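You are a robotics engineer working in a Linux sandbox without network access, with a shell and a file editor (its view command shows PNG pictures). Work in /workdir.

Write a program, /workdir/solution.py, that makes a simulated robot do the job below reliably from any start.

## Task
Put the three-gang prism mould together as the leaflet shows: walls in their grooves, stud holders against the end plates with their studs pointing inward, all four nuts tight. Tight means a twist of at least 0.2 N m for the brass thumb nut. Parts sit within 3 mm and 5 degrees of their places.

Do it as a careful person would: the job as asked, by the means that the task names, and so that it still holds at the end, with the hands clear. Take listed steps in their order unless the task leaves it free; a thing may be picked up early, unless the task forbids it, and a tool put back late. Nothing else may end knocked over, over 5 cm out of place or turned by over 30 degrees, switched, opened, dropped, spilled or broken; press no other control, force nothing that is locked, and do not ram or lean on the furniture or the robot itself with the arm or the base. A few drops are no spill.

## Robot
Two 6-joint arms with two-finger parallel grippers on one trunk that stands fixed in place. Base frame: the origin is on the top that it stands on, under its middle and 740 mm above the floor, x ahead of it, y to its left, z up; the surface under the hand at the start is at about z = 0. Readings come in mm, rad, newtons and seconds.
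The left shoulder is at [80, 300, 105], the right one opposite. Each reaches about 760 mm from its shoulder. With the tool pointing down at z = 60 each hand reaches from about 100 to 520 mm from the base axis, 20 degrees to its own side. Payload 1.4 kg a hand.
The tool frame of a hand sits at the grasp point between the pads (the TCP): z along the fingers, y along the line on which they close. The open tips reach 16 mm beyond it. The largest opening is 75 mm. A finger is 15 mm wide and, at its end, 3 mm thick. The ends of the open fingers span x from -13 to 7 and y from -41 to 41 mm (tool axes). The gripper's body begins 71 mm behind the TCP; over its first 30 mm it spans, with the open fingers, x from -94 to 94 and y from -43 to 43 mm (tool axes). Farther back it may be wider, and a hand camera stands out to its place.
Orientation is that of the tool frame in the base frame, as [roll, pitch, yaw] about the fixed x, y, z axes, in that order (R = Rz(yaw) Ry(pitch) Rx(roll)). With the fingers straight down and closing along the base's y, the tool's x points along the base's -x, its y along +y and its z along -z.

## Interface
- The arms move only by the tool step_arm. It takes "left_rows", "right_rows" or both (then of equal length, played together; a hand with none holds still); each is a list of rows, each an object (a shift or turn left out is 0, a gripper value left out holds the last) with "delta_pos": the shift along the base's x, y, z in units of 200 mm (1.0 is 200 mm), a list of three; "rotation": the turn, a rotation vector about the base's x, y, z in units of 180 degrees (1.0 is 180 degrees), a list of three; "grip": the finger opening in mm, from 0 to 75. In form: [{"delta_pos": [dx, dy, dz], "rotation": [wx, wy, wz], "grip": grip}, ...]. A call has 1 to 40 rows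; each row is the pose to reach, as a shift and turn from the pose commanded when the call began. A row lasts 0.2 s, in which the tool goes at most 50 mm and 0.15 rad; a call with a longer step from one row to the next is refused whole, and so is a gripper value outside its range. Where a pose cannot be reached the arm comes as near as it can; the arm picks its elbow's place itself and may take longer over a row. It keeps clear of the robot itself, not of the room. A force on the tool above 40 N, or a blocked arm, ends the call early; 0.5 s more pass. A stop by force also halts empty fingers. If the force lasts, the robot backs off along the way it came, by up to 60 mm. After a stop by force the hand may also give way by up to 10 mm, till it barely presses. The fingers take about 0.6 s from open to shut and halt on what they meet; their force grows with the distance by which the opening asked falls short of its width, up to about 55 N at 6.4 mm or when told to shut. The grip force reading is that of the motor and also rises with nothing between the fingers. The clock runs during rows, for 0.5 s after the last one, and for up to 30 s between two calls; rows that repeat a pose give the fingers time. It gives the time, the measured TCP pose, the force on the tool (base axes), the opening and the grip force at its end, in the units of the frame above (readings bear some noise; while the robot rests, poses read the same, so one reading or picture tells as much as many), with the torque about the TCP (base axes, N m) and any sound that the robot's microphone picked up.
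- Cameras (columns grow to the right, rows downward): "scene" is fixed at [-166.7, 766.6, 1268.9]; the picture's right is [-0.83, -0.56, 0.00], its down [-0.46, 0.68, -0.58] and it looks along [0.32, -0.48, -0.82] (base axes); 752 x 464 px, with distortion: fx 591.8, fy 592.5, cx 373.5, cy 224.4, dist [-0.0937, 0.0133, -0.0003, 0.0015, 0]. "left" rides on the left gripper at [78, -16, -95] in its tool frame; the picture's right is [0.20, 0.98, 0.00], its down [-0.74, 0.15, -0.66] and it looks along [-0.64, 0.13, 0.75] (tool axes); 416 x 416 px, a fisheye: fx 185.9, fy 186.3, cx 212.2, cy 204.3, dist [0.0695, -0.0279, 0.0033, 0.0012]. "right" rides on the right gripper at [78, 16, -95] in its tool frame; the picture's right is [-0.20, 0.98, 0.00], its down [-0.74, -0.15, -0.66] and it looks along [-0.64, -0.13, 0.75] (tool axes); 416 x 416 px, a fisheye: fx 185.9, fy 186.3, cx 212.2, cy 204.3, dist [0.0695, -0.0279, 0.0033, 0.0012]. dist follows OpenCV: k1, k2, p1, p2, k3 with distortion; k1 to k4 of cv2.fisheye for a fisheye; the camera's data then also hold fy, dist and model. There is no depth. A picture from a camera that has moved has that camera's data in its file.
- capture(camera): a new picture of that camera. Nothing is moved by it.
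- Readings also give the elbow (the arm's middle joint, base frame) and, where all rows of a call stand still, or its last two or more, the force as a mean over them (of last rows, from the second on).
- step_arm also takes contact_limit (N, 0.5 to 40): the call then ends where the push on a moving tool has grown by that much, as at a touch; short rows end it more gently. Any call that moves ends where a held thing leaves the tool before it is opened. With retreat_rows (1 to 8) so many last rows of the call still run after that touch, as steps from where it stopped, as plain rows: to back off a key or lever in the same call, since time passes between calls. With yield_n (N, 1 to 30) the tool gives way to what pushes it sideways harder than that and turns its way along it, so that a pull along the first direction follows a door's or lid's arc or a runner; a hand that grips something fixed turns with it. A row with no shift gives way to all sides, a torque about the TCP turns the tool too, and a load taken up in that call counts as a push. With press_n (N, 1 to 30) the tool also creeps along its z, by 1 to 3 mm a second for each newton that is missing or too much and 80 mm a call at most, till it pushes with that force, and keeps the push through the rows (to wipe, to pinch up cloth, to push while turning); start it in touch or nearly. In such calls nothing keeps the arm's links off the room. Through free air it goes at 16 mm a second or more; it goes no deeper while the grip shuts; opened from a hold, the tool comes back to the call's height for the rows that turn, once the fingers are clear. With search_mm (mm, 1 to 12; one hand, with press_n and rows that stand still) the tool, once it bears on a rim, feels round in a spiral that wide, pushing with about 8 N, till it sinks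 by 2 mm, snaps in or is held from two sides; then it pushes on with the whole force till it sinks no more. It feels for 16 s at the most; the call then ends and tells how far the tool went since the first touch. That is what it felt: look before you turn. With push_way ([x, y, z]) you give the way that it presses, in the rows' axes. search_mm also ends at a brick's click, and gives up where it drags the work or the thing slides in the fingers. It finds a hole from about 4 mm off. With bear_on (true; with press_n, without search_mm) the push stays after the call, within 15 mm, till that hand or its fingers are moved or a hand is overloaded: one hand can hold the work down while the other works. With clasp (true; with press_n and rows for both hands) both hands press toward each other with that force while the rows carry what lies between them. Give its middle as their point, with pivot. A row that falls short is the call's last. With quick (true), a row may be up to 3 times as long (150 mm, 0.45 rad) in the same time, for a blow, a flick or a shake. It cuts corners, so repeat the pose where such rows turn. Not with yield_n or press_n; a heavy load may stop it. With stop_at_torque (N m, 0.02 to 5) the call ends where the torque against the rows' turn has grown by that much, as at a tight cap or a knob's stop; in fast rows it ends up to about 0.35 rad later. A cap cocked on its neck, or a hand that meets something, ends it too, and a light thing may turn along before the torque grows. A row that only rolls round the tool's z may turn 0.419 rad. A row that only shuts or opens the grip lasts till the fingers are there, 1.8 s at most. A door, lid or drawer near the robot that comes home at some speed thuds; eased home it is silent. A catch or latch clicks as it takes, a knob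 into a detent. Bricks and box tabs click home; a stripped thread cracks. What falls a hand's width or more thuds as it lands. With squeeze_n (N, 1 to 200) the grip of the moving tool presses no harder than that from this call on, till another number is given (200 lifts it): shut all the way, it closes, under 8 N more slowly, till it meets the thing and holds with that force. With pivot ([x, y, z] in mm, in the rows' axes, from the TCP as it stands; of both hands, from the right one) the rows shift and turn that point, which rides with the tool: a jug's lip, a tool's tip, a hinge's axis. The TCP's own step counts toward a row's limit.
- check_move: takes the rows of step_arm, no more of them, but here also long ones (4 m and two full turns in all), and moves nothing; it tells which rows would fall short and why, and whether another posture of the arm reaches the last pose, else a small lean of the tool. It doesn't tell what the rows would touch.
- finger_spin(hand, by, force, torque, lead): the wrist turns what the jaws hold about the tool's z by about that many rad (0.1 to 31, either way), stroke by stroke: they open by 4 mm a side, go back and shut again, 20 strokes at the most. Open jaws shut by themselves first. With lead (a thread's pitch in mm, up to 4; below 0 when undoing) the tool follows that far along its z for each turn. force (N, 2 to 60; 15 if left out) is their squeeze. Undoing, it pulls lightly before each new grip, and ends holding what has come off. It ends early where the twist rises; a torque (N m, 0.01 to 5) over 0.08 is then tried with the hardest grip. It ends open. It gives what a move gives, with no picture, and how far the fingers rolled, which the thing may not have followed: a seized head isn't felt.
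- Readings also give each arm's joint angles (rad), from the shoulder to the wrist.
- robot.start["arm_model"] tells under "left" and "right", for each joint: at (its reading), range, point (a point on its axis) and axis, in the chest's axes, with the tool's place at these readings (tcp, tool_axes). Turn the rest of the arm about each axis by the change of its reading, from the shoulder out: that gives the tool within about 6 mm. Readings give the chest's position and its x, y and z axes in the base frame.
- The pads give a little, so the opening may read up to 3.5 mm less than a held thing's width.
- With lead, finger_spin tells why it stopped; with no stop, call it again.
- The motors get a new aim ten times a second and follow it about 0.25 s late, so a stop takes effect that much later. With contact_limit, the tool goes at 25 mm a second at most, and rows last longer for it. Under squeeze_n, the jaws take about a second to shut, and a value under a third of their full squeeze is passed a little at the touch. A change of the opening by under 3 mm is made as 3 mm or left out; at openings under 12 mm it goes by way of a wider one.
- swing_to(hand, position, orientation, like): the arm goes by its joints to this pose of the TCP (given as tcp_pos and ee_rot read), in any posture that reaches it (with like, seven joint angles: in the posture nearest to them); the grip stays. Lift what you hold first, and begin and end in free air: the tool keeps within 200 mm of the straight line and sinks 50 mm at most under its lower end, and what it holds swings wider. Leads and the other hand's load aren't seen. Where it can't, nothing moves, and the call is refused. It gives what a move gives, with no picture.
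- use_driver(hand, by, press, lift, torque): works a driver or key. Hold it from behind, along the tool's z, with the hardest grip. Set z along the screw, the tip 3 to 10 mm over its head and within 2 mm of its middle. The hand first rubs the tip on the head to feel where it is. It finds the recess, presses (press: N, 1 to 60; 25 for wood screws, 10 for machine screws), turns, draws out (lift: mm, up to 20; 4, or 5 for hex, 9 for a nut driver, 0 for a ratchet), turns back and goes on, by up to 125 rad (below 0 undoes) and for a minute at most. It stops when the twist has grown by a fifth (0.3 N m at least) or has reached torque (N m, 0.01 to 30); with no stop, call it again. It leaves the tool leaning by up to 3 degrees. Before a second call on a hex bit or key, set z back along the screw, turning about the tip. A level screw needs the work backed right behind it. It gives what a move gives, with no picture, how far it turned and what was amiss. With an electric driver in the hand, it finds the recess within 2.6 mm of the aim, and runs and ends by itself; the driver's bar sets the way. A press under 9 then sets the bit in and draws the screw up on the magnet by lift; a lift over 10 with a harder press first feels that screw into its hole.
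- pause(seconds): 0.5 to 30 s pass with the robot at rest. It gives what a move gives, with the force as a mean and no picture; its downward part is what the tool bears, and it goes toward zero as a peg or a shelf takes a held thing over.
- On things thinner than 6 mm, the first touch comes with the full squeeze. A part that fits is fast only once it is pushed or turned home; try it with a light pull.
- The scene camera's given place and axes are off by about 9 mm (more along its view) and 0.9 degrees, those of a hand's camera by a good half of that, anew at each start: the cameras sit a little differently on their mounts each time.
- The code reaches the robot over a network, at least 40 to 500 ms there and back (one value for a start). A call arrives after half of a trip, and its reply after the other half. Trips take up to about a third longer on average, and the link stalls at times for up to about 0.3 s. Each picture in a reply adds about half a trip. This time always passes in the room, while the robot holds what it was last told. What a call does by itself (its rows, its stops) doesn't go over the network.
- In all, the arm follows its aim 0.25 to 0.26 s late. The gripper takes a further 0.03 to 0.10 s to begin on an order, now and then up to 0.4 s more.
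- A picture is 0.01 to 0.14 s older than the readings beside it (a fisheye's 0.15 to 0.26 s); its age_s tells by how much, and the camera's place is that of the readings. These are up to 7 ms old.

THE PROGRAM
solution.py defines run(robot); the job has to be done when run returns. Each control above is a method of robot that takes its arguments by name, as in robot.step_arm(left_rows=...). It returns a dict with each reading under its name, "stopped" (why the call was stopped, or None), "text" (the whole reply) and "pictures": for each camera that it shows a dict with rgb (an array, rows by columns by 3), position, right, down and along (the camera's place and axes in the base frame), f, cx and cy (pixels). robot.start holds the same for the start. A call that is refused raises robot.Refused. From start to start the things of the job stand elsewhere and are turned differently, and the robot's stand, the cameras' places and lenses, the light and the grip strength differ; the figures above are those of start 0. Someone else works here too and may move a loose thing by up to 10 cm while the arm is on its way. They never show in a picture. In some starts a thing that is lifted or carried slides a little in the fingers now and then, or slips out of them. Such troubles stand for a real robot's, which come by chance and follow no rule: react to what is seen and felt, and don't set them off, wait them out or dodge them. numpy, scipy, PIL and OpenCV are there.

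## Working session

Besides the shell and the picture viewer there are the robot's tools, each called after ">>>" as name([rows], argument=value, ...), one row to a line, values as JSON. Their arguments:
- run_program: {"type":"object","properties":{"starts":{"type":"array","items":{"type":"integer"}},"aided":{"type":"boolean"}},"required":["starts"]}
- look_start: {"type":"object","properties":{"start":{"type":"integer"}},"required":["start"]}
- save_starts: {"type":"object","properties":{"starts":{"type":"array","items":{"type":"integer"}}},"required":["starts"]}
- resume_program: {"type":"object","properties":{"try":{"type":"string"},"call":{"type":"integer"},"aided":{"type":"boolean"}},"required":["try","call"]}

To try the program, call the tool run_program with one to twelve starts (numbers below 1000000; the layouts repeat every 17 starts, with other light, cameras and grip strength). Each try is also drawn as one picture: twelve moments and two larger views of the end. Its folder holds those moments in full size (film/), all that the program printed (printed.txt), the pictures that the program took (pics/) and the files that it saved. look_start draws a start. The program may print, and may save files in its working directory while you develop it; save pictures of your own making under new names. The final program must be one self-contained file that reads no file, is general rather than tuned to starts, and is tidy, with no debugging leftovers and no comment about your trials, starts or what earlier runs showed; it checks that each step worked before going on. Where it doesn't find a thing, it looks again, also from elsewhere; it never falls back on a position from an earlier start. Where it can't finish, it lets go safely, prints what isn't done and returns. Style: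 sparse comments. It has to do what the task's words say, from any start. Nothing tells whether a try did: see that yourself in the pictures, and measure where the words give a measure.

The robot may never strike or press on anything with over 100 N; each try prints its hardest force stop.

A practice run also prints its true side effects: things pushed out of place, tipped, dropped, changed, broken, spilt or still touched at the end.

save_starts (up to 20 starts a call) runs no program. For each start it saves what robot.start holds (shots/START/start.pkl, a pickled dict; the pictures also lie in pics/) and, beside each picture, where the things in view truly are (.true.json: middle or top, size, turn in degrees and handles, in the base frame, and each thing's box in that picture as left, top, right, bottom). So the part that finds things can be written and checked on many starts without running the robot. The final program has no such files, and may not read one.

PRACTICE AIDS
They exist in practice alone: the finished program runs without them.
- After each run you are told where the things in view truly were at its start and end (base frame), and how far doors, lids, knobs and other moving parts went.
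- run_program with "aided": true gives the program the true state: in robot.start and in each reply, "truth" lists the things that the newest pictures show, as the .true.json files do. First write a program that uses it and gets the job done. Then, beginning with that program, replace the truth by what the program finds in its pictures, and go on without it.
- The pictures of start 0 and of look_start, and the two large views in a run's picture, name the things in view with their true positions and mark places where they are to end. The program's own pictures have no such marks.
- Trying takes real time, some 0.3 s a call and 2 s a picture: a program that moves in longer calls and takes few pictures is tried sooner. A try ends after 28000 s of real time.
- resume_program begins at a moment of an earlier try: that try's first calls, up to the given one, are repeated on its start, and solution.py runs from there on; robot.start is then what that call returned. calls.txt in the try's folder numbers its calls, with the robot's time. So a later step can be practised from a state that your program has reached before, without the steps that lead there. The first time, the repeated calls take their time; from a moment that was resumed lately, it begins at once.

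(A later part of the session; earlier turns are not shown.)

```bash
cd /workdir; cat src/a_geometry.py src/b_shapes.py
```

```text
from functools import cached_property, lru_cache
from itertools import islice, product

import cv2
import numpy as np
from scipy.spatial import ConvexHull, cKDTree
from scipy.spatial.transform import Rotation

X, Y, Z = np.eye(3)
DEG = np.pi / 180


# ---------------------------------------------------------------- geometry

def unit(v):
    return v / (np.linalg.norm(v, axis=-1, keepdims=True) + 1e-12)


def ramp(value, low, high):
    return np.clip((value - low) / (high - low), 0, 1)


def rot(vec):
    return Rotation.from_rotvec(vec).as_matrix()


def rotvec(R):
    return Rotation.from_matrix(R).as_rotvec()


def frame(pos=(0, 0, 0), turn=(0, 0, 0)):
    """A 4x4 pose from a position and a rotation vector or matrix."""
    T = np.eye(4)
    T[:3, :3] = turn if np.ndim(turn) == 2 else rot(np.array(turn, float))
    T[:3, 3] = pos
    return T


def flat_pose(x, y, z, yaw):
    return frame((x, y, z), Z * yaw)


def inv(T):
    return frame(-T[:3, :3].T @ T[:3, 3], T[:3, :3].T)


def apply(T, points):
    """Points moved by a pose, or by each pose of a batch."""
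    points = np.asarray(points, float)
    origin = T[..., :3, 3] if points.ndim == 1 or T.ndim == 2 else T[..., None, :3, 3]
    return points @ np.swapaxes(T[..., :3, :3], -1, -2) + origin


def shifted(T, d):
    T = np.array(T)
    T[..., :3, 3] += d
    return T


def turned(T, point, vec):
    """T turned about a point."""
    return frame(point, vec) @ frame(-np.asarray(point, float)) @ T


def nudged(T, d):
    """T shifted by d[:3] and turned about its own origin by d[3:], in the outer axes."""
    return frame(T[:3, 3] + d[:3], rot(d[3:]) @ T[:3, :3])


def gap(A, B):
    """The nudge that takes A to B."""
    return np.r_[B[:3, 3] - A[:3, 3], rotvec(B[:3, :3] @ A[:3, :3].T)]


def blend(A, B, t):
    return nudged(A, gap(A, B) * t)


def yaw_of(T):
    return np.arctan2(T[1, 0], T[0, 0])


def wrap(a, period=2 * np.pi):
    return (a + period / 2) % period - period / 2


def turn_angle(a, b, axis):
    """The angle about the axis that takes a towards b."""
    a = a - (a @ axis)[..., None] * axis
    b = b - (b @ axis)[..., None] * axis
    return np.arctan2(np.cross(a, b) @ axis, np.sum(a * b, -1))


def axis_turns(axis, angles):
    K = np.cross(np.eye(3), axis)
    a = np.asarray(angles)[..., None, None]
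    return np.eye(3) + np.sin(a) * K + (1 - np.cos(a)) * (K @ K)


class Chain:
    """Kinematics of one arm: a turntable, three parallel pitch joints, a yaw and a roll joint."""

    def __init__(self, model, chest):
        self.used = [i for i, a in enumerate(model["axis"]) if np.any(a)]
        pick = lambda key: np.array(model[key], float)[self.used]
        self.at, self.range = pick("at"), pick("range")
        self.axis = unit(pick("axis")) @ chest[:3, :3].T
        self.point = apply(chest, pick("point"))
        u, _, vt = np.linalg.svd(np.array(model["tool_axes"]).T)
        self.tool = chest @ frame(model["tcp"], u @ vt)
        a, p = self.axis, self.point
        self.wrist = p[5] + a[5] * ((p[4] - p[5]) @ a[5])
        self.straight = self.at[2] - turn_angle(p[2] - p[1], p[3] - p[2], a[1])

    def links(self, q):
        """The motion of each link from the model's posture; q may be a batch."""
        q = np.asarray(q, float)
        T = np.broadcast_to(np.eye(4), q.shape[:-1] + (4, 4))
        out = []
        for j in range(6):
            S = np.zeros_like(T)
            S[..., :3, :3] = axis_turns(self.axis[j], q[..., j] - self.at[j])
            S[..., :3, 3] = self.point[j] - S[..., :3, :3] @ self.point[j]
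            S[..., 3, 3] = 1
            T = T @ S
            out.append(T)
        return out

    def forward(self, q):
        return self.links(q)[-1] @ self.tool

    def joints(self, q):
        """Points on the joints' axes, and the axes."""
        links = self.links(q)
        points = [L[..., :3, :3] @ p + L[..., :3, 3] for L, p in zip(links, self.point)]
        axes = [L[..., :3, :3] @ a for L, a in zip(links, self.axis)]
        return np.stack(points, -2), np.stack(axes, -2)

    def jacobian(self, q):
        points, axes = self.joints(q)
        return np.vstack([np.cross(axes, self.forward(q)[:3, 3] - points).T, axes.T])

    def inverse(self, T):
        """Joint angles for a batch of poses, and the room left to full stretch (mm) and to the stops (rad)."""
        a, p = self.axis, self.point
        M = T @ inv(self.tool)
        R = M[..., :3, :3]
        wrist = R @ self.wrist + M[..., :3, 3]
        d1 = turn_angle(self.wrist - p[0], wrist - p[0], a[0])
        back = axis_turns(a[0], -d1)
        R = back @ R
        wrist = (back @ (wrist - p[0])[..., None])[..., 0] + p[0]
        roll = R @ a[5]
        side = np.sign(np.cross(a[4], a[5]) @ a[1])
        d5 = side * (np.arcsin(np.clip(roll @ a[1], -1, 1)) - np.arcsin(a[5] @ a[1]))
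        R5 = axis_turns(a[4], d5)
        pitch = turn_angle(R5 @ a[5], roll, a[1])
        Rp = axis_turns(a[1], pitch)
        d6 = turn_angle(a[4], np.swapaxes(Rp @ R5, -1, -2) @ R @ a[4], a[5])
        reach = wrist - Rp @ (self.wrist - p[3]) - p[1]
        upper, fore = p[2] - p[1], p[3] - p[2]
        l1, l2, r = np.linalg.norm(upper), np.linalg.norm(fore), np.linalg.norm(reach, axis=-1)
        bend0 = turn_angle(upper, fore, a[1])
        d3 = np.sign(bend0) * np.arccos(np.clip((r * r - l1 * l1 - l2 * l2) / (2 * l1 * l2), -1, 1)) - bend0
        d2 = turn_angle(upper + axis_turns(a[1], d3) @ fore, reach, a[1])
        q = self.at + np.stack([d1, d2, d3, pitch - d2 - d3, d5, d6], -1)
        middle = self.range.mean(1)
        q = middle + wrap(q - middle)
        return q, l1 + l2 - r, np.minimum(q - self.range[:, 0], self.range[:, 1] - q).min(-1)


# ---------------------------------------------------------------- shapes of the parts (mm)

PLATE, HEIGHT, BAR = 10.0, 40.0, 10.0
STUD_X, STUD_Y, STUD_TOP = 95.0, 50.0, 68.0
GROOVES = (-75.0, -25.0, 25.0, 75.0)
BAYS = (-50.0, 0.0, 50.0)


class Shape:
    """Edge samples for fitting to pictures, and boxes that stand for the solid."""

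    def __init__(self, spacing=3.0):
        self.spacing = spacing
        self.samples = np.zeros((0, 4, 3))
        self.tags = np.zeros(0, "U8")
        self.weights = np.zeros(0)
        self.rods = []
        self.boxes = np.zeros((0, 2, 3))

    def add(self, tag, weight, *columns):
        rows = np.stack(np.broadcast_arrays(*columns), 1).astype(float)
        self.weights = np.r_[self.weights, [weight] * len(rows)]
        self.samples = np.concatenate([self.samples, rows])
        self.tags = np.concatenate([self.tags, [tag] * len(rows)])

    def edge(self, a, b, face, other, tag):
        a, b = np.array(a, float), np.array(b, float)
        length = np.linalg.norm(b - a)
        n = max(1, int(round((length - 2) / self.spacing)))
        t = 0.5 + (np.arange(n) - (n - 1) / 2) * max(length - 2, 0) / n / length
        bevel = 0.15 * (face + other) * (tag != "finger")
        self.add(tag, np.clip(np.sqrt(20 / n), 0.5, 2), a + t[:, None] * (b - a) - bevel, unit(b - a), face, other)

    def ring(self, centre, radius, face, tag, outward=True):
        n = max(10, int(2 * np.pi * radius / self.spacing))
        u = unit(np.cross(face, (0.3, 0.5, 0.7)))
        radial = axis_turns(face, np.arange(n) * 2 * np.pi / n) @ u
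        self.add(tag, 1 if outward else 2, centre + radius * radial, np.cross(face, radial), face, radial if outward else face)

    def prism(self, outline, low, high):
        """An upright prism over a counter-clockwise outline."""
        corners = np.c_[np.array(outline, float), np.zeros(len(outline))]
        along = unit(np.roll(corners, -1, 0) - corners)
        sides = np.cross(along, Z)
        for i, a in enumerate(corners):
            b = corners[(i + 1) % len(corners)]
            self.edge(a + high * Z, b + high * Z, Z, sides[i], "top")
            self.edge(a + low * Z, b + low * Z, -Z, sides[i], "foot")
            if np.cross(along[i - 1], along[i])[2] > 0.9:
                self.edge(a + low * Z, a + high * Z, sides[i - 1], sides[i], "upright")

    def box(self, low, high):
        self.boxes = np.concatenate([self.boxes, [[low, high]]])

    def block(self, x, y, low, high):
        self.prism([(-x, -y), (x, -y), (x, y), (-x, y)], low, high)
        self.box((-x, -y, low), (x, y, high))

    def rod(self, a, b, radius, tag="rod"):
        self.rods.append((np.array(a, float), np.array(b, float), radius, tag))

    def edges_from(self, eye):
        """Points, tangents, tags and weights of the edges that face an eye given in the shape's frame."""
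        P, tangent, face, other = np.moveaxis(self.samples, 1, 0)
        sight = unit(eye - P)
        facing = np.maximum(np.sum(face * sight, 1), np.sum(other * sight, 1))
        weights = self.weights * np.clip(facing / 0.3, 0, 1) * np.where(self.tags == "foot", 0.6, 1)
        parts = [[column[facing > 0.05] for column in (P, tangent, self.tags, weights)]]
        for a, b, radius, tag in self.rods:
            axis = unit(b - a)
            out = (eye - a) - axis * ((eye - a) @ axis)
            c = radius / max(np.linalg.norm(out), radius * 1.001)
            n = max(2, int(np.linalg.norm(b - a) / self.spacing))
            line = a + ((np.arange(n) + 0.5) / n)[:, None] * (b - a)
            for s in (-1, 1):
                rim = radius * (c * unit(out) + s * np.sqrt(1 - c * c) * np.cross(axis, unit(out)))
                parts.append((line + rim, np.tile(axis, (n, 1)), np.array([tag] * n), np.full(n, min(1, 1.5 * np.sqrt(1 - c * c)))))
        return [np.concatenate(column) for column in zip(*parts)]


def rounded(x, y, radius):
    return [((x - radius) * sx + radius * np.cos(a), (y - radius) * sy + radius * np.sin(a))
            for k, (sx, sy) in enumerate([(1, 1), (-1, 1), (-1, -1), (1, -1)])
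            for a in (k + np.linspace(0, 1, 4)) * np.pi / 2]


def make_shapes():
    """Every long part lies along its x; a part's origin is the middle of its foot."""
    base = Shape(4.0)
    base.prism(rounded(125, 100, 8), 0, PLATE)
    base.box((-123, -98, 0), (123, 98, PLATE))
    for x in (-STUD_X, STUD_X):
        for y in (-STUD_Y, STUD_Y):
            base.rod((x, y, PLATE + 1), (x, y, STUD_TOP - 2), 3.0)
            base.box((x - 2, y - 2, PLATE), (x + 2, y + 2, STUD_TOP))

    end = Shape()
    notches = [c for g in GROOVES[::-1] for c in ((g + 5.5, 7), (g + 5.5, 3), (g - 5.5, 3), (g - 5.5, 7))]
    end.prism([(-88, -7), (88, -7), (88, 7)] + notches + [(-88, 7)], 0, HEIGHT)
    end.box((-88, -7, 0), (88, 3, HEIGHT))
    limits = [-88] + [g + s for g in GROOVES for s in (-5.5, 5.5)] + [88]
    for a, b in zip(limits[::2], limits[1::2]):
        end.box((a, 2, 0), (b, 7, HEIGHT))

    bar = Shape()
    bar.block(88, 15, 0, BAR)
    for x in (-STUD_Y, STUD_Y):
        end.ring(np.array((x, 0, HEIGHT)), 3.3, Z, "hole", outward=False)
        bar.ring(np.array((x, 0, BAR)), 3.3, Z, "hole", outward=False)

    wall = Shape()
    wall.block(91.5, 5, 0, HEIGHT)

    holder = Shape(2.0)
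    holder.block(19.5, 4, 0, 39)
    holder.rod((0, 5, 19.5), (0, 18, 19.5), 3.0)
    holder.box((-2, 4, 17.5), (2, 19, 21.5))

    nut = Shape(2.0)
    nut.ring(16 * Z, 13, Z, "top")
    nut.ring(5.3 * Z, 13, -Z, "foot")
    nut.ring(16 * Z, 2.9, Z, "hole", outward=False)
    nut.rod(6 * Z, 15 * Z, 13, "upright")
    nut.box((-11.5, -5.5, 0), (11.5, 5.5, 16))
    nut.box((-5.5, -11.5, 0), (5.5, 11.5, 16))
    nut.box((-9, -9, 0), (9, 9, 16))

    rack = Shape(4.0)
    rack.block(64, 90, 0, 8)
    for slot in (-60, 0, 60):
        for y in (slot - 7.5, slot + 7.5):
            rack.prism([(-60, y - 3), (60, y - 3), (60, y + 3), (-60, y + 3)], 8, 16)
            rack.box((-60, y - 3, 8), (60, y + 3, 16))

    leaflet = Shape(10.0)
    leaflet.block(210, 150, -3, 0)
    leaflet.box((-210, -150, -90), (210, 150, 0))
    leaflet.box((-210, -90, -175), (210, 30, 0))
    return dict(base=base, end=end, wall=wall, holder=holder, bar=bar, nut=nut, rack=rack, leaflet=leaflet)


SHAPES = make_shapes()
BARE_HOLDER = Shape()
BARE_HOLDER.box(*SHAPES["holder"].boxes[0])


def blocked(points, eye, boxes):
    """Which points the boxes hide from the eye."""
    d = (eye - points)[:, None]
    d = np.where(np.abs(d) < 1e-9, 1e-9, d)
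    a = (boxes[:, 0] + 0.25 - points[:, None]) / d
    b = (boxes[:, 1] - 0.25 - points[:, None]) / d
    enter, leave = np.minimum(a, b).max(-1), np.maximum(a, b).min(-1)
    return ((enter < leave) & (leave > 0) & (enter < 1)).any(1)


# The hand, in the tool's frame. A finger's points are (x, thickness from its pad, z).
FINGER_OUTLINE = [(-46.6, 1.7, -30.6), (-16.8, 0, 4), (-5.1, 0, 16.4), (4.8, 0, 16.4),
                  (6.2, 2.1, 16.4), (6.2, 7.1, -11.3), (6.6, 23.1, -50.8)]
FINGER_HULLS = [[(x, t, z) for x, z, thick in levels for t in (0, thick)] for levels in (
    [(6.5, 16.5, 2.3), (-5.2, 16.5, 2.3), (-17, 4, 4), (6.5, -11.3, 7.3), (-30, -11.3, 6)],
    [(6.5, -11.3, 7.3), (-30, -11.3, 6), (7, -51, 25), (7, -72, 25), (-68, -58, 20), (-68, -72, 20)])]
RAIL = [(x, y, z) for x in (-94, 4) for y in (-45, 45) for z in (-58, -95)]


def finger_points(points, side, opening):
    points = np.array(points, float)
    return np.c_[points[:, 0], side * (points[:, 1] + opening / 2), points[:, 2]]


def finger_shape(opening):
    shape = Shape(2.0)
    for side in (-1, 1):
        corners = finger_points(FINGER_OUTLINE, side, opening)
        for a, b in zip(corners, corners[1:]):
            shape.edge(a, b, X, X, "finger")
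    return shape
```

```bash
cd /workdir; cat src/d_arm.py src/e_plan.py
```

```text
# ---------------------------------------------------------------- one arm

DOWN = np.diag([-1.0, 1.0, -1.0])
STIFFNESS = np.array([80.0, 80.0, 80.0, 10.0, 10.0, 10.0])
FRICTION = np.array([6, 11, 10, 7, 7, 7]) / 1000
# Joint offsets (rad), give of the four loaded joints (rad per N m) and shift of the arm's foot (mm).
ERROR_MEAN = np.r_[np.zeros(6), 0.0015, 0.008, 0.011, 0.015, np.zeros(3)]
ERROR_SPREAD = np.r_[0.02, 0.02, 0.03, 0.045, 0.035, 0.035, 0.002, 0.004, 0.008, 0.01, 8, 5, 6]


class Trouble(Exception):
    """A step did not work out."""


class Blocked(Trouble):
    """A move was not begun, for want of room."""


def camera_mount(name):
    side = 1 if name == "right" else -1
    along = unit(np.array([-0.643, -0.133 * side, 0.7545]))
    right = np.array([-0.203 * side, 0.979, 0])
    right = unit(right - along * (along @ right))
    return frame((78, 16 * side, -95), np.stack([right, np.cross(along, right), along], 1))


class Arm:
    """Moves an arm by its joints, and corrects its readings by a model of its errors that pictures teach."""

    def __init__(self, robot, name):
        self.robot, self.name = robot, name
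        self.side = 1 if name == "left" else -1
        chest = frame(robot.start["chest position"], np.array(robot.start["chest axes"], float).T)
        self.chain = Chain(robot.start["arm_model"][name], chest)
        self.error = ERROR_MEAN.copy()
        self.mount = camera_mount(name)
        self.take(None, None)
        self.view = None
        self.opening = 75.0
        self.home = self.chain.inverse(frame(self.chain.point[0] * (1, 1, 0), Z * self.side * 0.7) @ frame((138, 0, 180), rot(-0.55 * Y) @ DOWN))[0]
        self.parked = True
        self.note(robot.start)
        self.aim = self.q.copy()

    def note(self, reply):
        read = lambda key: reply[self.name + key]
        pose = frame(read("_tcp_pos"), Rotation.from_euler("xyz", read("_ee_rot")).as_matrix())
        q = np.array(read("_joint angles"), float)[self.chain.used]
        trust = np.repeat((0.0007 / 0.15, 0.0007 / 0.001), 3)
        J = trust[:, None] * self.chain.jacobian(q)
        self.q = q + np.linalg.solve(J.T @ J + np.eye(6), J.T @ (trust * gap(self.chain.forward(q), pose)))
        self.width, self.force = read("_gripper_width"), np.array(read("_contact_force"), float)
        self.reply = reply

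    def call(self, control, **arguments):
        try:
            self.note(getattr(self.robot, control)(**arguments))
        except self.robot.Refused as refusal:
            raise Trouble("the %s arm refused a move (%s)" % (self.name, refusal))

    def torques(self, q, own=True):
        """Gravity's torque on each joint (N m) from the load and, if asked, the arm's own weight."""
        points, axes = self.chain.joints(q)
        tool = self.chain.forward(q)
        weights = [(apply(tool, self.load[1]), self.load[0], 6)]
        if own:
            weights += [(points[..., 1:3, :].mean(-2), 1.2, 2), (points[..., 2:4, :].mean(-2), 1.0, 3), (points[..., 3, :], 0.45, 4),
                        (apply(tool, (-44, 0, -166)), 0.4, 5), (apply(tool, (-35, 0, -100)), 0.9, 6)]
        return sum(np.sum(axes * np.cross(at[..., None, :] - points, -0.00981 * mass * Z), -1) * (np.arange(6) < borne)
                   for at, mass, borne in weights)

    def bend(self, q):
        return self.error[:6] + np.r_[0, self.error[6:10], 0] * self.torques(q)

    def pose(self, q=None):
        """Where the tool truly is at these readings of the joints."""
        q = self.q if q is None else q
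        return shifted(self.chain.forward(q + self.bend(q)), self.error[10:])

    def error_slope(self, q):
        J = self.chain.jacobian(q + self.bend(q))
        return np.hstack([J, (J * self.torques(q))[:, 1:5], np.eye(6)[:, :3]])

    def solve(self, T):
        """Joint readings for a batch of tool poses, and the room (rad) that is left to the joints' stops."""
        true, stretch, _ = self.chain.inverse(shifted(T, -self.error[10:]))
        q = true - self.bend(true - self.bend(true))
        low, high = self.chain.range.T
        low = np.maximum(low, np.where(np.arange(6) == 2, self.chain.straight + 0.2, low))
        room = np.minimum(q - low, high - q).min(-1)
        return q, np.where(stretch > 1, room, stretch / 200 - 0.2)

    def bones(self, q):
        """Points along the turntable, the upper arm, the forearm (eight each) and the wrist."""
        points = np.moveaxis(self.chain.joints(q)[0] + self.error[10:], -2, 0)
        return np.concatenate([np.linspace(a, b, n, axis=-2) for a, b, n in zip(points, points[1:], (8, 8, 8, 3))], -2)

    def body(self):
        """Balls that cover the arm and its hand."""
        bones, hand = self.bones(self.q), hand_balls(self.name, self.opening)
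        return np.vstack([bones, apply(self.pose(), hand[:, :3])]), np.r_[np.full(len(bones), 48), hand[:, 3] + 6]

    def aim_for(self, q):
        """The command under which the joints come to these readings with the load."""
        return q - self.torques(q, own=False) / STIFFNESS

    def drag(self, q):
        """How far the joints trail their command by friction."""
        return FRICTION + 0.15 * np.abs(self.aim_for(q) - q)

    def strides(self, path):
        """The length of each step of a path: its shift in mm, or a like measure of its turn."""
        steps = np.diff(self.chain.forward(path), axis=0)
        return np.maximum(np.linalg.norm(steps[:, :3, 3], axis=1), 219 * np.linalg.norm(steps[:, :3, :3], axis=(1, 2)))

    def play(self, aims, grip=None, **options):
        """Commands these joint angles, one to a row; False if the arm fell short or met the torque it was to stop at."""
        if grip is not None:
            self.opening = grip
        knots = np.vstack([self.aim, np.clip(np.atleast_2d(aims), *(self.chain.range + (0.01, -0.01)).T)])
        counts = 1 + (self.strides(knots) / (128 if options.get("quick") else 43)).astype(int)
        aims = np.vstack([np.linspace(a, b, count + 1)[1:] for a, b, count in zip(knots, knots[1:], counts)])
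        while len(aims):
            start = self.chain.forward(self.aim)
            steps = np.array([gap(start, T) for T in self.chain.forward(aims[:40])])
            for step, before in zip(steps[1:, 3:], steps[:, 3:]):
                step -= 2 * np.pi * unit(step) * (np.linalg.norm(step - before) > np.pi)
            rows = [dict(delta_pos=list(d[:3] / 200), rotation=list(d[3:] / np.pi)) for d in steps]
            if grip is not None:
                rows[0]["grip"] = float(grip)
            self.call("step_arm", **{self.name + "_rows": rows}, **options)
            self.aim, aims = aims[len(steps) - 1], aims[len(steps):]
            stopped = self.reply["stopped"]
            if stopped or "out of reach" in self.reply["text"]:
                self.anchor(self.aim_for(self.q))
                if stopped and "stop_at_torque" not in options:
                    raise Trouble(stopped)
                return False
        return True

    def glide(self, aims, speed=200.0, rest=0, **options):
        """Commands a path through these joint angles that starts and ends gently (speed in mm/s)."""
        knots = np.vstack([self.aim, aims])
        t = np.linspace(0, len(knots) - 1, 20 * len(knots))
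        path = np.stack([np.interp(t, np.arange(len(knots)), column) for column in knots.T], 1)
        length = np.r_[0, np.cumsum(self.strides(path) + 1e-9)]
        count = int(np.ceil(length[-1] / (0.2 * speed))) + (2 if length[-1] > 0.2 * speed else 0)
        pace = np.minimum(1, np.minimum(np.arange(count) + 0.6, np.arange(count)[::-1] + 0.6) / 2)
        marks = np.cumsum(pace) / pace.sum() * length[-1]
        rows = np.stack([np.interp(marks, length, column) for column in path.T], 1)
        return self.play(np.vstack([rows] + [rows[-1]] * rest), **options)

    def anchor(self, aim):
        """Gives an absolute command, after a call that has moved the command by itself."""
        self.aim = np.clip(aim, *(self.chain.range + (0.01, -0.01)).T)
        T = self.chain.forward(self.aim)
        self.call("swing_to", hand=self.name, position=list(T[:3, 3]), like=list(self.reply[self.name + "_joint angles"]),
                  orientation=list(Rotation.from_matrix(T[:3, :3]).as_euler("xyz")))

    def press(self, aims, force):
        """Commands these joint angles while pushing down, and then rests on what it has met."""
        self.play(aims, press_n=force, push_way=[0, 0, -1])
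        self.anchor(self.q)

    def grip(self, opening, squeeze=200):
        self.play(self.aim, opening, squeeze_n=squeeze)

    def take(self, part, held):
        """Notes what the hand carries, and its pose in the tool's frame."""
        self.part, self.held, self.taken = part, held, held
        self.load = (KINDS[part.kind].mass, apply(held, middle_of(part.kind))) if part else (0.0, np.zeros(3))

    def look(self):
        view = View(self.robot.capture(camera=self.name)["pictures"][self.name])
        view.pose = self.pose() @ self.mount
        mask_hand(view, self.mount, self.width)
        self.view = view
        return view


# ---------------------------------------------------------------- room to move, grasps

def hand_balls(name, opening):
    """Centres and radii of balls that cover the hand, in the tool's frame."""
    levels = [(16.5, -5, 2.3), (11, -10, 3.3), (5, -16, 4.4), (-3, -23, 5.8), (-11, -30, 7.3), (-20, -38, 11), (-30, -46, 15),
              (-40, -55, 19), (-50, -64, 23)]
    finger = [(x, t, z) for z, far, thick in levels for x in np.linspace(far, 6.4, int((6.4 - far) / 7) + 2) for t in (0, thick)]
    balls = [np.c_[finger_points(finger, side, opening), np.zeros(len(finger))] for side in (-1, 1)]
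    y = camera_mount(name)[1, 3]
    body = [(x, y, -74, 18) for x in (-82, -60, -38, -14) for y in (-33, -11, 11, 33)]
    body += [(80, y, -100, 28), (50, 0.7 * y, -115, 18), (20, 0.4 * y, -125, 18), (-44, 0, -110, 42), (-44, 0, -155, 42), (-44, 0, -205, 62)]
    return np.vstack(balls + [body])


def part_balls(kind, radius):
    """Balls of this radius over a part's boxes."""
    grids = [np.stack(np.meshgrid(*[np.linspace(a, b, int((b - a) / 13) + 2) for a, b in box.T]), -1).reshape(-1, 3)
             for box in SHAPES[kind].boxes]
    points = np.vstack(grids)
    return np.c_[points, np.full(len(points), radius)]


def clearance(centres, radii, obstacles, floor=True):
    """For each set of balls in a batch, the least distance (up to 30 mm) to the table and the obstacles."""
    least = np.minimum((centres[..., 2] - radii).min(-1), 30) if floor else np.full(centres.shape[:-2], 30.0)
    flat, radii = centres.reshape(-1, 3), np.broadcast_to(radii, centres.shape[:-1]).ravel()
    owner = np.repeat(np.arange(least.size), centres.shape[-2])
    least = np.array(least).ravel()
    low, high = flat.min(0) - 95, flat.max(0) + 95
    for boxes, T in obstacles:
        corners = apply(T, boxes.mean((0, 1))) + np.outer((-1, 1), np.abs(T[:3, :3]) @ np.ptp(boxes, axis=(0, 1)))
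        if (corners[0] > high).any() or (corners[1] < low).any():
            continue
        local = apply(inv(T), flat)
        outside = np.maximum(boxes[:, 0].min(0) - local, local - boxes[:, 1].max(0)).max(1)
        near = np.flatnonzero(outside - radii < least[owner])
        d = np.maximum(boxes[:, 0] - local[near, None], local[near, None] - boxes[:, 1])
        distance = np.linalg.norm(np.maximum(d, 0), axis=-1) + np.minimum(d.max(-1), 0)
        np.minimum.at(least, owner[near], distance.min(1) - radii[near])
    return least.reshape(centres.shape[:-2])


def room_for(balls, poses, obstacles, floor=True):
    return clearance(apply(poses, balls[:, :3]), balls[:, 3], obstacles, floor)


def grasps(eye, tips, tilts, shifts=(0,), yaws=(0,)):
    """Tool poses that close along an upright part's y, with the fingertips at these heights and the camera above eye, and their costs."""
    corners = finger_points(FINGER_OUTLINE[1:4] + [(6.4, 0, 16.4)], 1, 0)
    poses, costs = [], []
    for tip, yaw, tilt, shift in product(tips, yaws, tilts, shifts):
        R = rot(Y * tilt * DEG) @ DOWN
        pad = R @ (0, 0, 6 if tip < 15 else 11)
        poses.append(frame(turn=Z * yaw * DEG) @ frame((shift - pad[0], 0, tip - (corners @ R.T)[:, 2].min()), R))
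        costs.append((tilt / 20) ** 2 + abs(shift) / 8 + (tip - tips[0]) / 6)
    sighted = apply(np.array(poses), camera_mount("left")[:3, 3])[:, 2] > eye
    return np.array(poses)[sighted], np.array(costs)[sighted]


ON_BACK = frame((0, 19.5, 4), 90 * DEG * X)


def holder_grasps():
    """Grasps by the faces, with the fingers midway between the walls of a bay, and by the stud for a holder that lies on its back."""
    faces, costs = grasps(75, (29,), TILTS, yaws=(0, 180))
    corners = finger_points(FINGER_OUTLINE, 1, 0)
    outline = apply(faces, np.linspace(corners[:-1], corners[1:], 30).reshape(-1, 3))
    across = np.ma.masked_where(outline[..., 2] > HEIGHT + 2.5, outline[..., 0])
    faces[:, 0, 3] -= (across.min(1) + across.max(1)) / 2
    narrow = np.array(across.max(1) - across.min(1) < 31)
    stud = grasps(0, (10.5,), (-48, -20, 0, 20, 44), yaws=(90, 270))
    poses, costs = np.concatenate([faces[narrow], inv(ON_BACK) @ stud[0]]), np.r_[costs[narrow], stud[1]]
    return poses[poses[:, 2, 2] < 0.01], costs[poses[:, 2, 2] < 0.01]


class Kind:
    """How a kind of part is handled: its name, its mass (kg), its width between the pads, how deep it goes into its seat,
    its grasps, and the turns (degrees) that leave it looking the same."""

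    def __init__(self, name, mass, width, depth, holds, *turns):
        self.name, self.mass, self.depth = name, mass, depth
        self.grasps, self.costs = holds
        self.widths = np.where(np.abs(self.grasps[:, 1, 1]) > 0.5, width, 6)
        self.turns = np.array([np.eye(3)] + [rot(v * DEG) for v in turns])


TILTS = range(-42, 43, 6)
FLIPS = (180 * X, 180 * Y, 180 * Z)
KINDS = dict(end=Kind("end plate", 0.70, 14, 58, grasps(76, (12, 21), TILTS, (0, -9, 9, -18, 18), (0, 180)), 180 * Y),
             wall=Kind("wall", 0.57, 10, 40, grasps(76, (12, 21), TILTS, (0, -9, 9, -18, 18)), *FLIPS),
             holder=Kind("stud holder", 0.11, 8, 40, holder_grasps(), 90 * Y, 180 * Y, 270 * Y),
             bar=Kind("clamp bar", 0.40, 30, 18, grasps(46, (2.5,), range(-24, 25, 6), (0, -8, 8)), *FLIPS),
             nut=Kind("thumb nut", 0.07, 26, 8, grasps(30, (4,), range(-48, 49, 6)), *[a * Z for a in range(10, 360, 10)]))


def twins(kind, pose):
    """The poses that look the same as this one and stand as nearly upright as any of them."""
    poses = np.array([pose @ frame(middle_of(kind), R) @ frame(-middle_of(kind)) for R in KINDS[kind].turns])
    return poses[poses[:, 2, 2] > poses[:, 2, 2].max() - 0.1]


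def seats(kind):
    """The places of a kind of part, in the base plate's frame."""
    if kind == "end":
        return [flat_pose(s * STUD_X, 0, PLATE, s * np.pi / 2) for s in (1, -1)]
    if kind == "wall":
        return [flat_pose(0, y, PLATE, 0) for y in GROOVES]
    if kind == "holder":
        return [flat_pose(s * (STUD_X - 11), y, PLATE, s * np.pi / 2) for s in (1, -1) for y in BAYS]
    if kind == "bar":
        return [flat_pose(s * STUD_X, 0, PLATE + HEIGHT, np.pi / 2) for s in (1, -1)]
    return [flat_pose(x, y, PLATE + HEIGHT + BAR, 0) for x in (STUD_X, -STUD_X) for y in (STUD_Y, -STUD_Y)]


def hold_costs(arm, tools, obstacles, lift, opening):
    """How awkward each of these tool poses is, also when lifted; infinite where it cannot be taken."""
    stack = np.stack([tools, shifted(tools, Z * lift)])
    q, room = arm.solve(stack)
    costs = np.where(room.min(0) > 0.05, 0.1 / np.maximum(room.min(0), 0.05), np.inf) + 4 * ramp(-arm.side * q[0, ..., 0], 1.1, 1.45)
    opening = np.broadcast_to(opening, costs.shape)
    for width in np.unique(opening) if obstacles is not None else ():
        good = np.isfinite(costs) & (opening == width)
        if good.any():
            clear = room_for(hand_balls(arm.name, width), stack[:, good], obstacles).min(0)
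            costs[good] += np.where(clear > 1.2, 3 / np.maximum(clear, 1.2), np.inf)
    return costs
```

```bash
cd /workdir; cat src/f_bench.py
```

```text
# ---------------------------------------------------------------- the bench: what stands where, and how to get about

class Part:
    def __init__(self, kind, pose):
        self.kind, self.pose, self.shape = kind, pose, SHAPES[kind]
        self.seat, self.handled, self.tight = None, False, False


POSTS = np.array([[(-45, -45, 0), (45, 45, 900)]] + [box for y in (-300, 300) for box in (
    [(20, y - 45, 0), (110, y + 45, 150)], [(22, y - 102, 0), (98, y + 102, 20)])], float)
PARTITION = np.array([[(-900, 85, 0), (900, 300, 900)]], float)
ARM_SLACK = prior((2, 2, 1.5), 0.6)


def slab(height):
    return np.array([[(-200, -900, 0), (1000, 900, height)]], float), np.eye(4)


class Bench:
    def __init__(self, robot):
        self.robot = robot
        self.arms = [Arm(robot, "left"), Arm(robot, "right")]
        self.parts = []
        self.base = self.leaflet = self.top = None
        self.sightings, self.views = [], []
        self.fixtures = [(POSTS, np.eye(4))]
        self.unseen = [slab(50)]
        self.hints, self.ghosts = [], []
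        self.upset, self.setbacks = False, 0
        self.rng = np.random.default_rng(0)

    def obstacles(self, *skip):
        return self.fixtures + self.unseen + [(p.shape.boxes, p.pose) for p in self.parts if p not in skip]

    def scenery(self, *skip):
        return [(p.shape, p.pose) for p in self.parts if p not in skip]

    def mould(self):
        return [self.base] + [p for p in self.parts if p.seat is not None]

    def look(self, arm=None):
        """A picture from a hand's camera or the scene's, with a mask of what the robot leaves open."""
        view = arm.look() if arm else View(self.robot.capture(camera="scene")["pictures"]["scene"])
        view.open = view.clear.copy()
        for other in self.arms:
            if other.part:
                other.part.pose = other.pose() @ other.held
            centres, radii = other.body()
            count = 16 if other is arm else None
            blot(view, view.open, centres[:count], radii[:count])
        return view

    def balls(self, arm):
        balls = hand_balls(arm.name, arm.opening)
        if arm.part:
            held = part_balls(arm.part.kind, 0)
            balls = np.vstack([balls, np.c_[apply(arm.held, held[:, :3]), held[:, 3]]])
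        return balls

    def elbow_room(self, arm, q):
        """For each posture, the least gap of the arm to the mast and the partition, and of the hand to its own arm."""
        bones = arm.bones(q)
        hand = hand_balls(arm.name, arm.opening)[-22:]
        own = np.linalg.norm(apply(arm.pose(q), hand[:, :3])[:, :, None] - bones[:, None, 4:15], axis=-1) - hand[:, 3:] - 42
        return np.minimum(clearance(bones[:, 8:], 40, [(POSTS[:1], np.eye(4))] + self.fixtures[1:]), own.min((1, 2)))

    def raised(self, arm, q, height):
        """A posture with the tool straight above where it is, or else with the arm lifted from the shoulder."""
        T = arm.pose(q)
        rise = max(0.0, height - T[2, 3])
        up, room = arm.solve(shifted(T, Z * rise))
        return up if room > 0.05 else q + np.eye(6)[1] * rise / arm.chain.jacobian(q)[2, 1]

    def travel(self, arm, goal, speed=200.0):
        """Takes the hand to these joint readings on a way that keeps clear of everything."""
        for other in self.arms:
            if other is not arm and not other.parked:
                self.park(other)
        self.route(arm, goal, speed)

    def route(self, arm, goal, speed=200.0):
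        start, balls, obstacles = arm.q, self.balls(arm), self.obstacles(arm.part)
        ways = [[start, goal]]
        for pull in (0, 0.5, 1):
            for height in (100, 130, 170) if pull == 0 else (130,):
                ups = [self.raised(arm, q, height) for q in (start, goal)]
                pulled = [q + pull * (arm.home - q) * (0, 1, 1, 1, 0, 0) for q in ups]
                ways.append([start, ups[0]] + (pulled if pull else []) + [ups[1], goal])
        room = lambda q: np.minimum(room_for(balls, arm.pose(q), obstacles), self.elbow_room(arm, q) + 18)
        ends = room(np.array([start, goal]))
        best = (-np.inf, None)
        for way in ways:
            path = np.vstack([np.linspace(a, b, 2 + int(np.abs(b - a).max() / 0.04)) for a, b in zip(way, way[1:])])
            poses = arm.pose(path)
            away = [np.linalg.norm(apply(poses, balls[::9, :3]) - apply(poses[i], balls[::9, :3]), axis=-1).max(-1) for i in (0, -1)]
            need = np.minimum(18, np.minimum(*[end - 1.5 + 0.15 * d for end, d in zip(ends, away)]))
            spare = (room(path) - need).min()
            best = max(best, (spare, way), key=lambda entry: entry[0])
            if spare > 0:
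                break
        log("route", arm.name, len(best[1]), best[0])  # dbg
        if best[0] < -8:
            raise Blocked("there is no free way for the %s hand" % arm.name)
        arm.parked = False
        way = [q for q, before in zip(best[1][1:], best[1]) if np.abs(q - before).max() > 1e-3]
        for q in way:
            lead = arm.drag(q) * np.sign(q - arm.q) * (np.abs(q - arm.q) > 0.002)
            arm.glide(arm.aim_for(q) + lead, speed, rest=int(q is way[-1]))

    def park(self, arm):
        self.route(arm, arm.home)
        arm.parked = True

    def viewpoints(self, arm, target, distances, count, margin=29):
        """Random postures, clear of everything, in which the hand's camera has the target well in view."""
        rng, foot = self.rng, arm.chain.point[0]
        heading = np.arctan2(*(target - foot)[1::-1])
        R = (axis_turns(Z, heading) @ axis_turns(Y, rng.uniform(-0.75, 0.2, count)) @ axis_turns(X, rng.normal(0, 0.2, count))
             @ axis_turns(Z, rng.uniform(-1.8, 1.8, count)) @ DOWN)
        ray = unit(np.c_[rng.normal(0, 0.15, count), rng.uniform(-0.75, -0.2, count), np.ones(count)])
        sight = apply(arm.mount, ray * rng.uniform(*distances, (count, 1)))
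        tools = np.tile(np.eye(4), (count, 1, 1))
        tools[:, :3, :3], tools[:, :3, 3] = R, target - (R @ sight[..., None])[..., 0]
        q, room = arm.solve(tools)
        good = np.flatnonzero(room > 0.12)
        if len(good):
            good = good[(room_for(self.balls(arm), tools[good], self.obstacles(arm.part)) >= margin) & (self.elbow_room(arm, q[good]) > 15)]
        return q[good], tools[good]

    def in_view(self, arm, tools, points):
        """Which points the hand's camera would show from each of these poses of the tool."""
        eyes = tools @ arm.mount
        return arm.view.shows(arm.view.project((points - eyes[:, None, :3, 3]) @ eyes[:, :3, :3]), arm.view.clear)

    def visit(self, arm, postures):
        """Goes to the first of these postures that has a free way to it, and gives its number."""
        for i, posture in enumerate(postures[:6]):
            try:
                self.travel(arm, posture)
                return i
            except Blocked:
                continue

    # ------------------------------------------------------------ calibration

    def find_mount(self, arm):
        """Where the camera sits on the hand, from the outline of the open fingers."""
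        nominal = camera_mount(arm.name)
        view = View(self.robot.capture(camera=arm.name)["pictures"][arm.name])
        view.pose = nominal
        spread = joined(prior(3.5, 0.3), np.r_[6 * nominal[:3, 2], 0, 0, 0][:, None])
        for widen in (1, 2):
            fit = Fit([view], [(finger_shape(arm.width), np.eye(4))], spread * np.repeat((widen, 1), 3)[:, None], (0, 0, 0), seek=8)
            log("mount", arm.name, fit.nudge[:3], fit.support)  # dbg
            if fit.support > 0.85:
                arm.mount, arm.view = inv(fit.moved(np.eye(4))) @ nominal, view
                mask_hand(view, arm.mount, arm.width)
                return True
        return False

    def sight_base(self, arm, spread):
        view, tool = self.look(arm), arm.pose()
        fit = Fit([view], [(self.base.shape, self.base.pose)], spread, tool[:3, 3], self.scenery(self.base), seek=5)
        show("calib", view, fit)  # dbg
        if fit.support > 0.7 and fit.seen > 50:
            self.note_base(arm, view, fit.moved(self.base.pose), 3 * np.linalg.inv(fit.info + np.linalg.inv(4 * spread @ spread.T)))

    def note_base(self, arm, view, seen, noise):
        slack = arm.chain.jacobian(arm.q) * (0.0015, 0.0015, 0.002, 0.004, 0.004, 0.004)
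        noise = noise + slack @ slack.T + prior(0.3, 0.1) ** 2
        self.sightings.append((arm, arm.q, inv(seen) @ arm.pose(), np.linalg.inv(np.linalg.cholesky(noise))))
        self.views.append(view)
        self.adjust()

    def adjust(self):
        """The arms' errors and the base plate's place that best explain all sightings of the plate."""
        spread = np.r_[ERROR_SPREAD, ERROR_SPREAD, 30, 30, 0.1]
        mean = np.r_[ERROR_MEAN, ERROR_MEAN, self.base.pose[:2, 3], yaw_of(self.base.pose)]
        state = np.r_[self.arms[0].error, self.arms[1].error, mean[26:]]
        for _ in range(3):
            rows, misses = [np.diag(1 / spread)], [(mean - state) / spread]
            for arm, q, tool, whiten in self.sightings:
                T = self.base.pose @ tool
                miss = whiten @ gap(arm.pose(q), T)
                slope = np.zeros((6, 29))
                first = 13 * self.arms.index(arm)
                slope[:, first:first + 13] = arm.error_slope(q)
                slope[:, 26:] = -about(np.eye(6)[:, [0, 1, 5]], self.base.pose[:3, 3], T[:3, 3])
                trust = 1 / np.sqrt(1 + miss @ miss / 30) if len(self.sightings) > 3 else 1
                rows.append(trust * whiten @ slope)
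                misses.append(trust * miss)
            state = state + np.linalg.lstsq(np.vstack(rows) * spread, np.concatenate(misses), rcond=None)[0] * spread
            self.arms[0].error, self.arms[1].error = state[:13], state[13:26]
            self.base.pose = flat_pose(state[26], state[27], 0, state[28])
        for view, (arm, _, tool, _) in zip(self.views, self.sightings):
            view.pose = self.base.pose @ tool @ arm.mount
        log("adjust", np.array([np.linalg.norm(m) for m in misses[1:]]).round(1))  # dbg

    def calibrate(self, arm, wanted=8):
        """Looks at the base plate from postures that tell most about the arm's errors."""
        known = np.eye(13)
        for attempt in range(2 * wanted):
            done = sum(s[0] is arm for s in self.sightings)
            if done >= wanted:
                break
            postures, tools = self.viewpoints(arm, self.base.pose[:3, 3], (190, 300) if done else (260, 340), 600)
            shown = self.in_view(arm, tools, apply(self.base.pose, self.base.shape.samples[::9, 0] * (1.15, 1.15, 1))).mean(1)
            postures = postures[np.argsort(-shown)[:max(3, len(shown) * (done + 1) // (done + 4))]]
            postures = self.rng.permutation(postures)[:60]
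            slopes = np.array([np.linalg.solve(prior(1, 0.3), arm.error_slope(q)) * ERROR_SPREAD for q in postures])
            order = np.argsort([0.3 * np.abs(q - arm.q).max() - np.linalg.slogdet(known + s.T @ s)[1] for q, s in zip(postures, slopes)])
            taken = self.visit(arm, postures[order])
            if taken is not None:
                known += slopes[order[taken]].T @ slopes[order[taken]]
                self.sight_base(arm, prior(14, 2.5) if done < 2 else prior(6, 1.8) if done < 4 else prior(3, 1))
        log("error", arm.name, arm.error[:10] * 1000, arm.error[10:], self.base.pose[:2, 3], yaw_of(self.base.pose) / DEG)  # dbg
        if sum(s[0] is arm for s in self.sightings) < wanted / 2:
            raise Trouble("the %s hand's camera does not make out the base plate" % arm.name)
```

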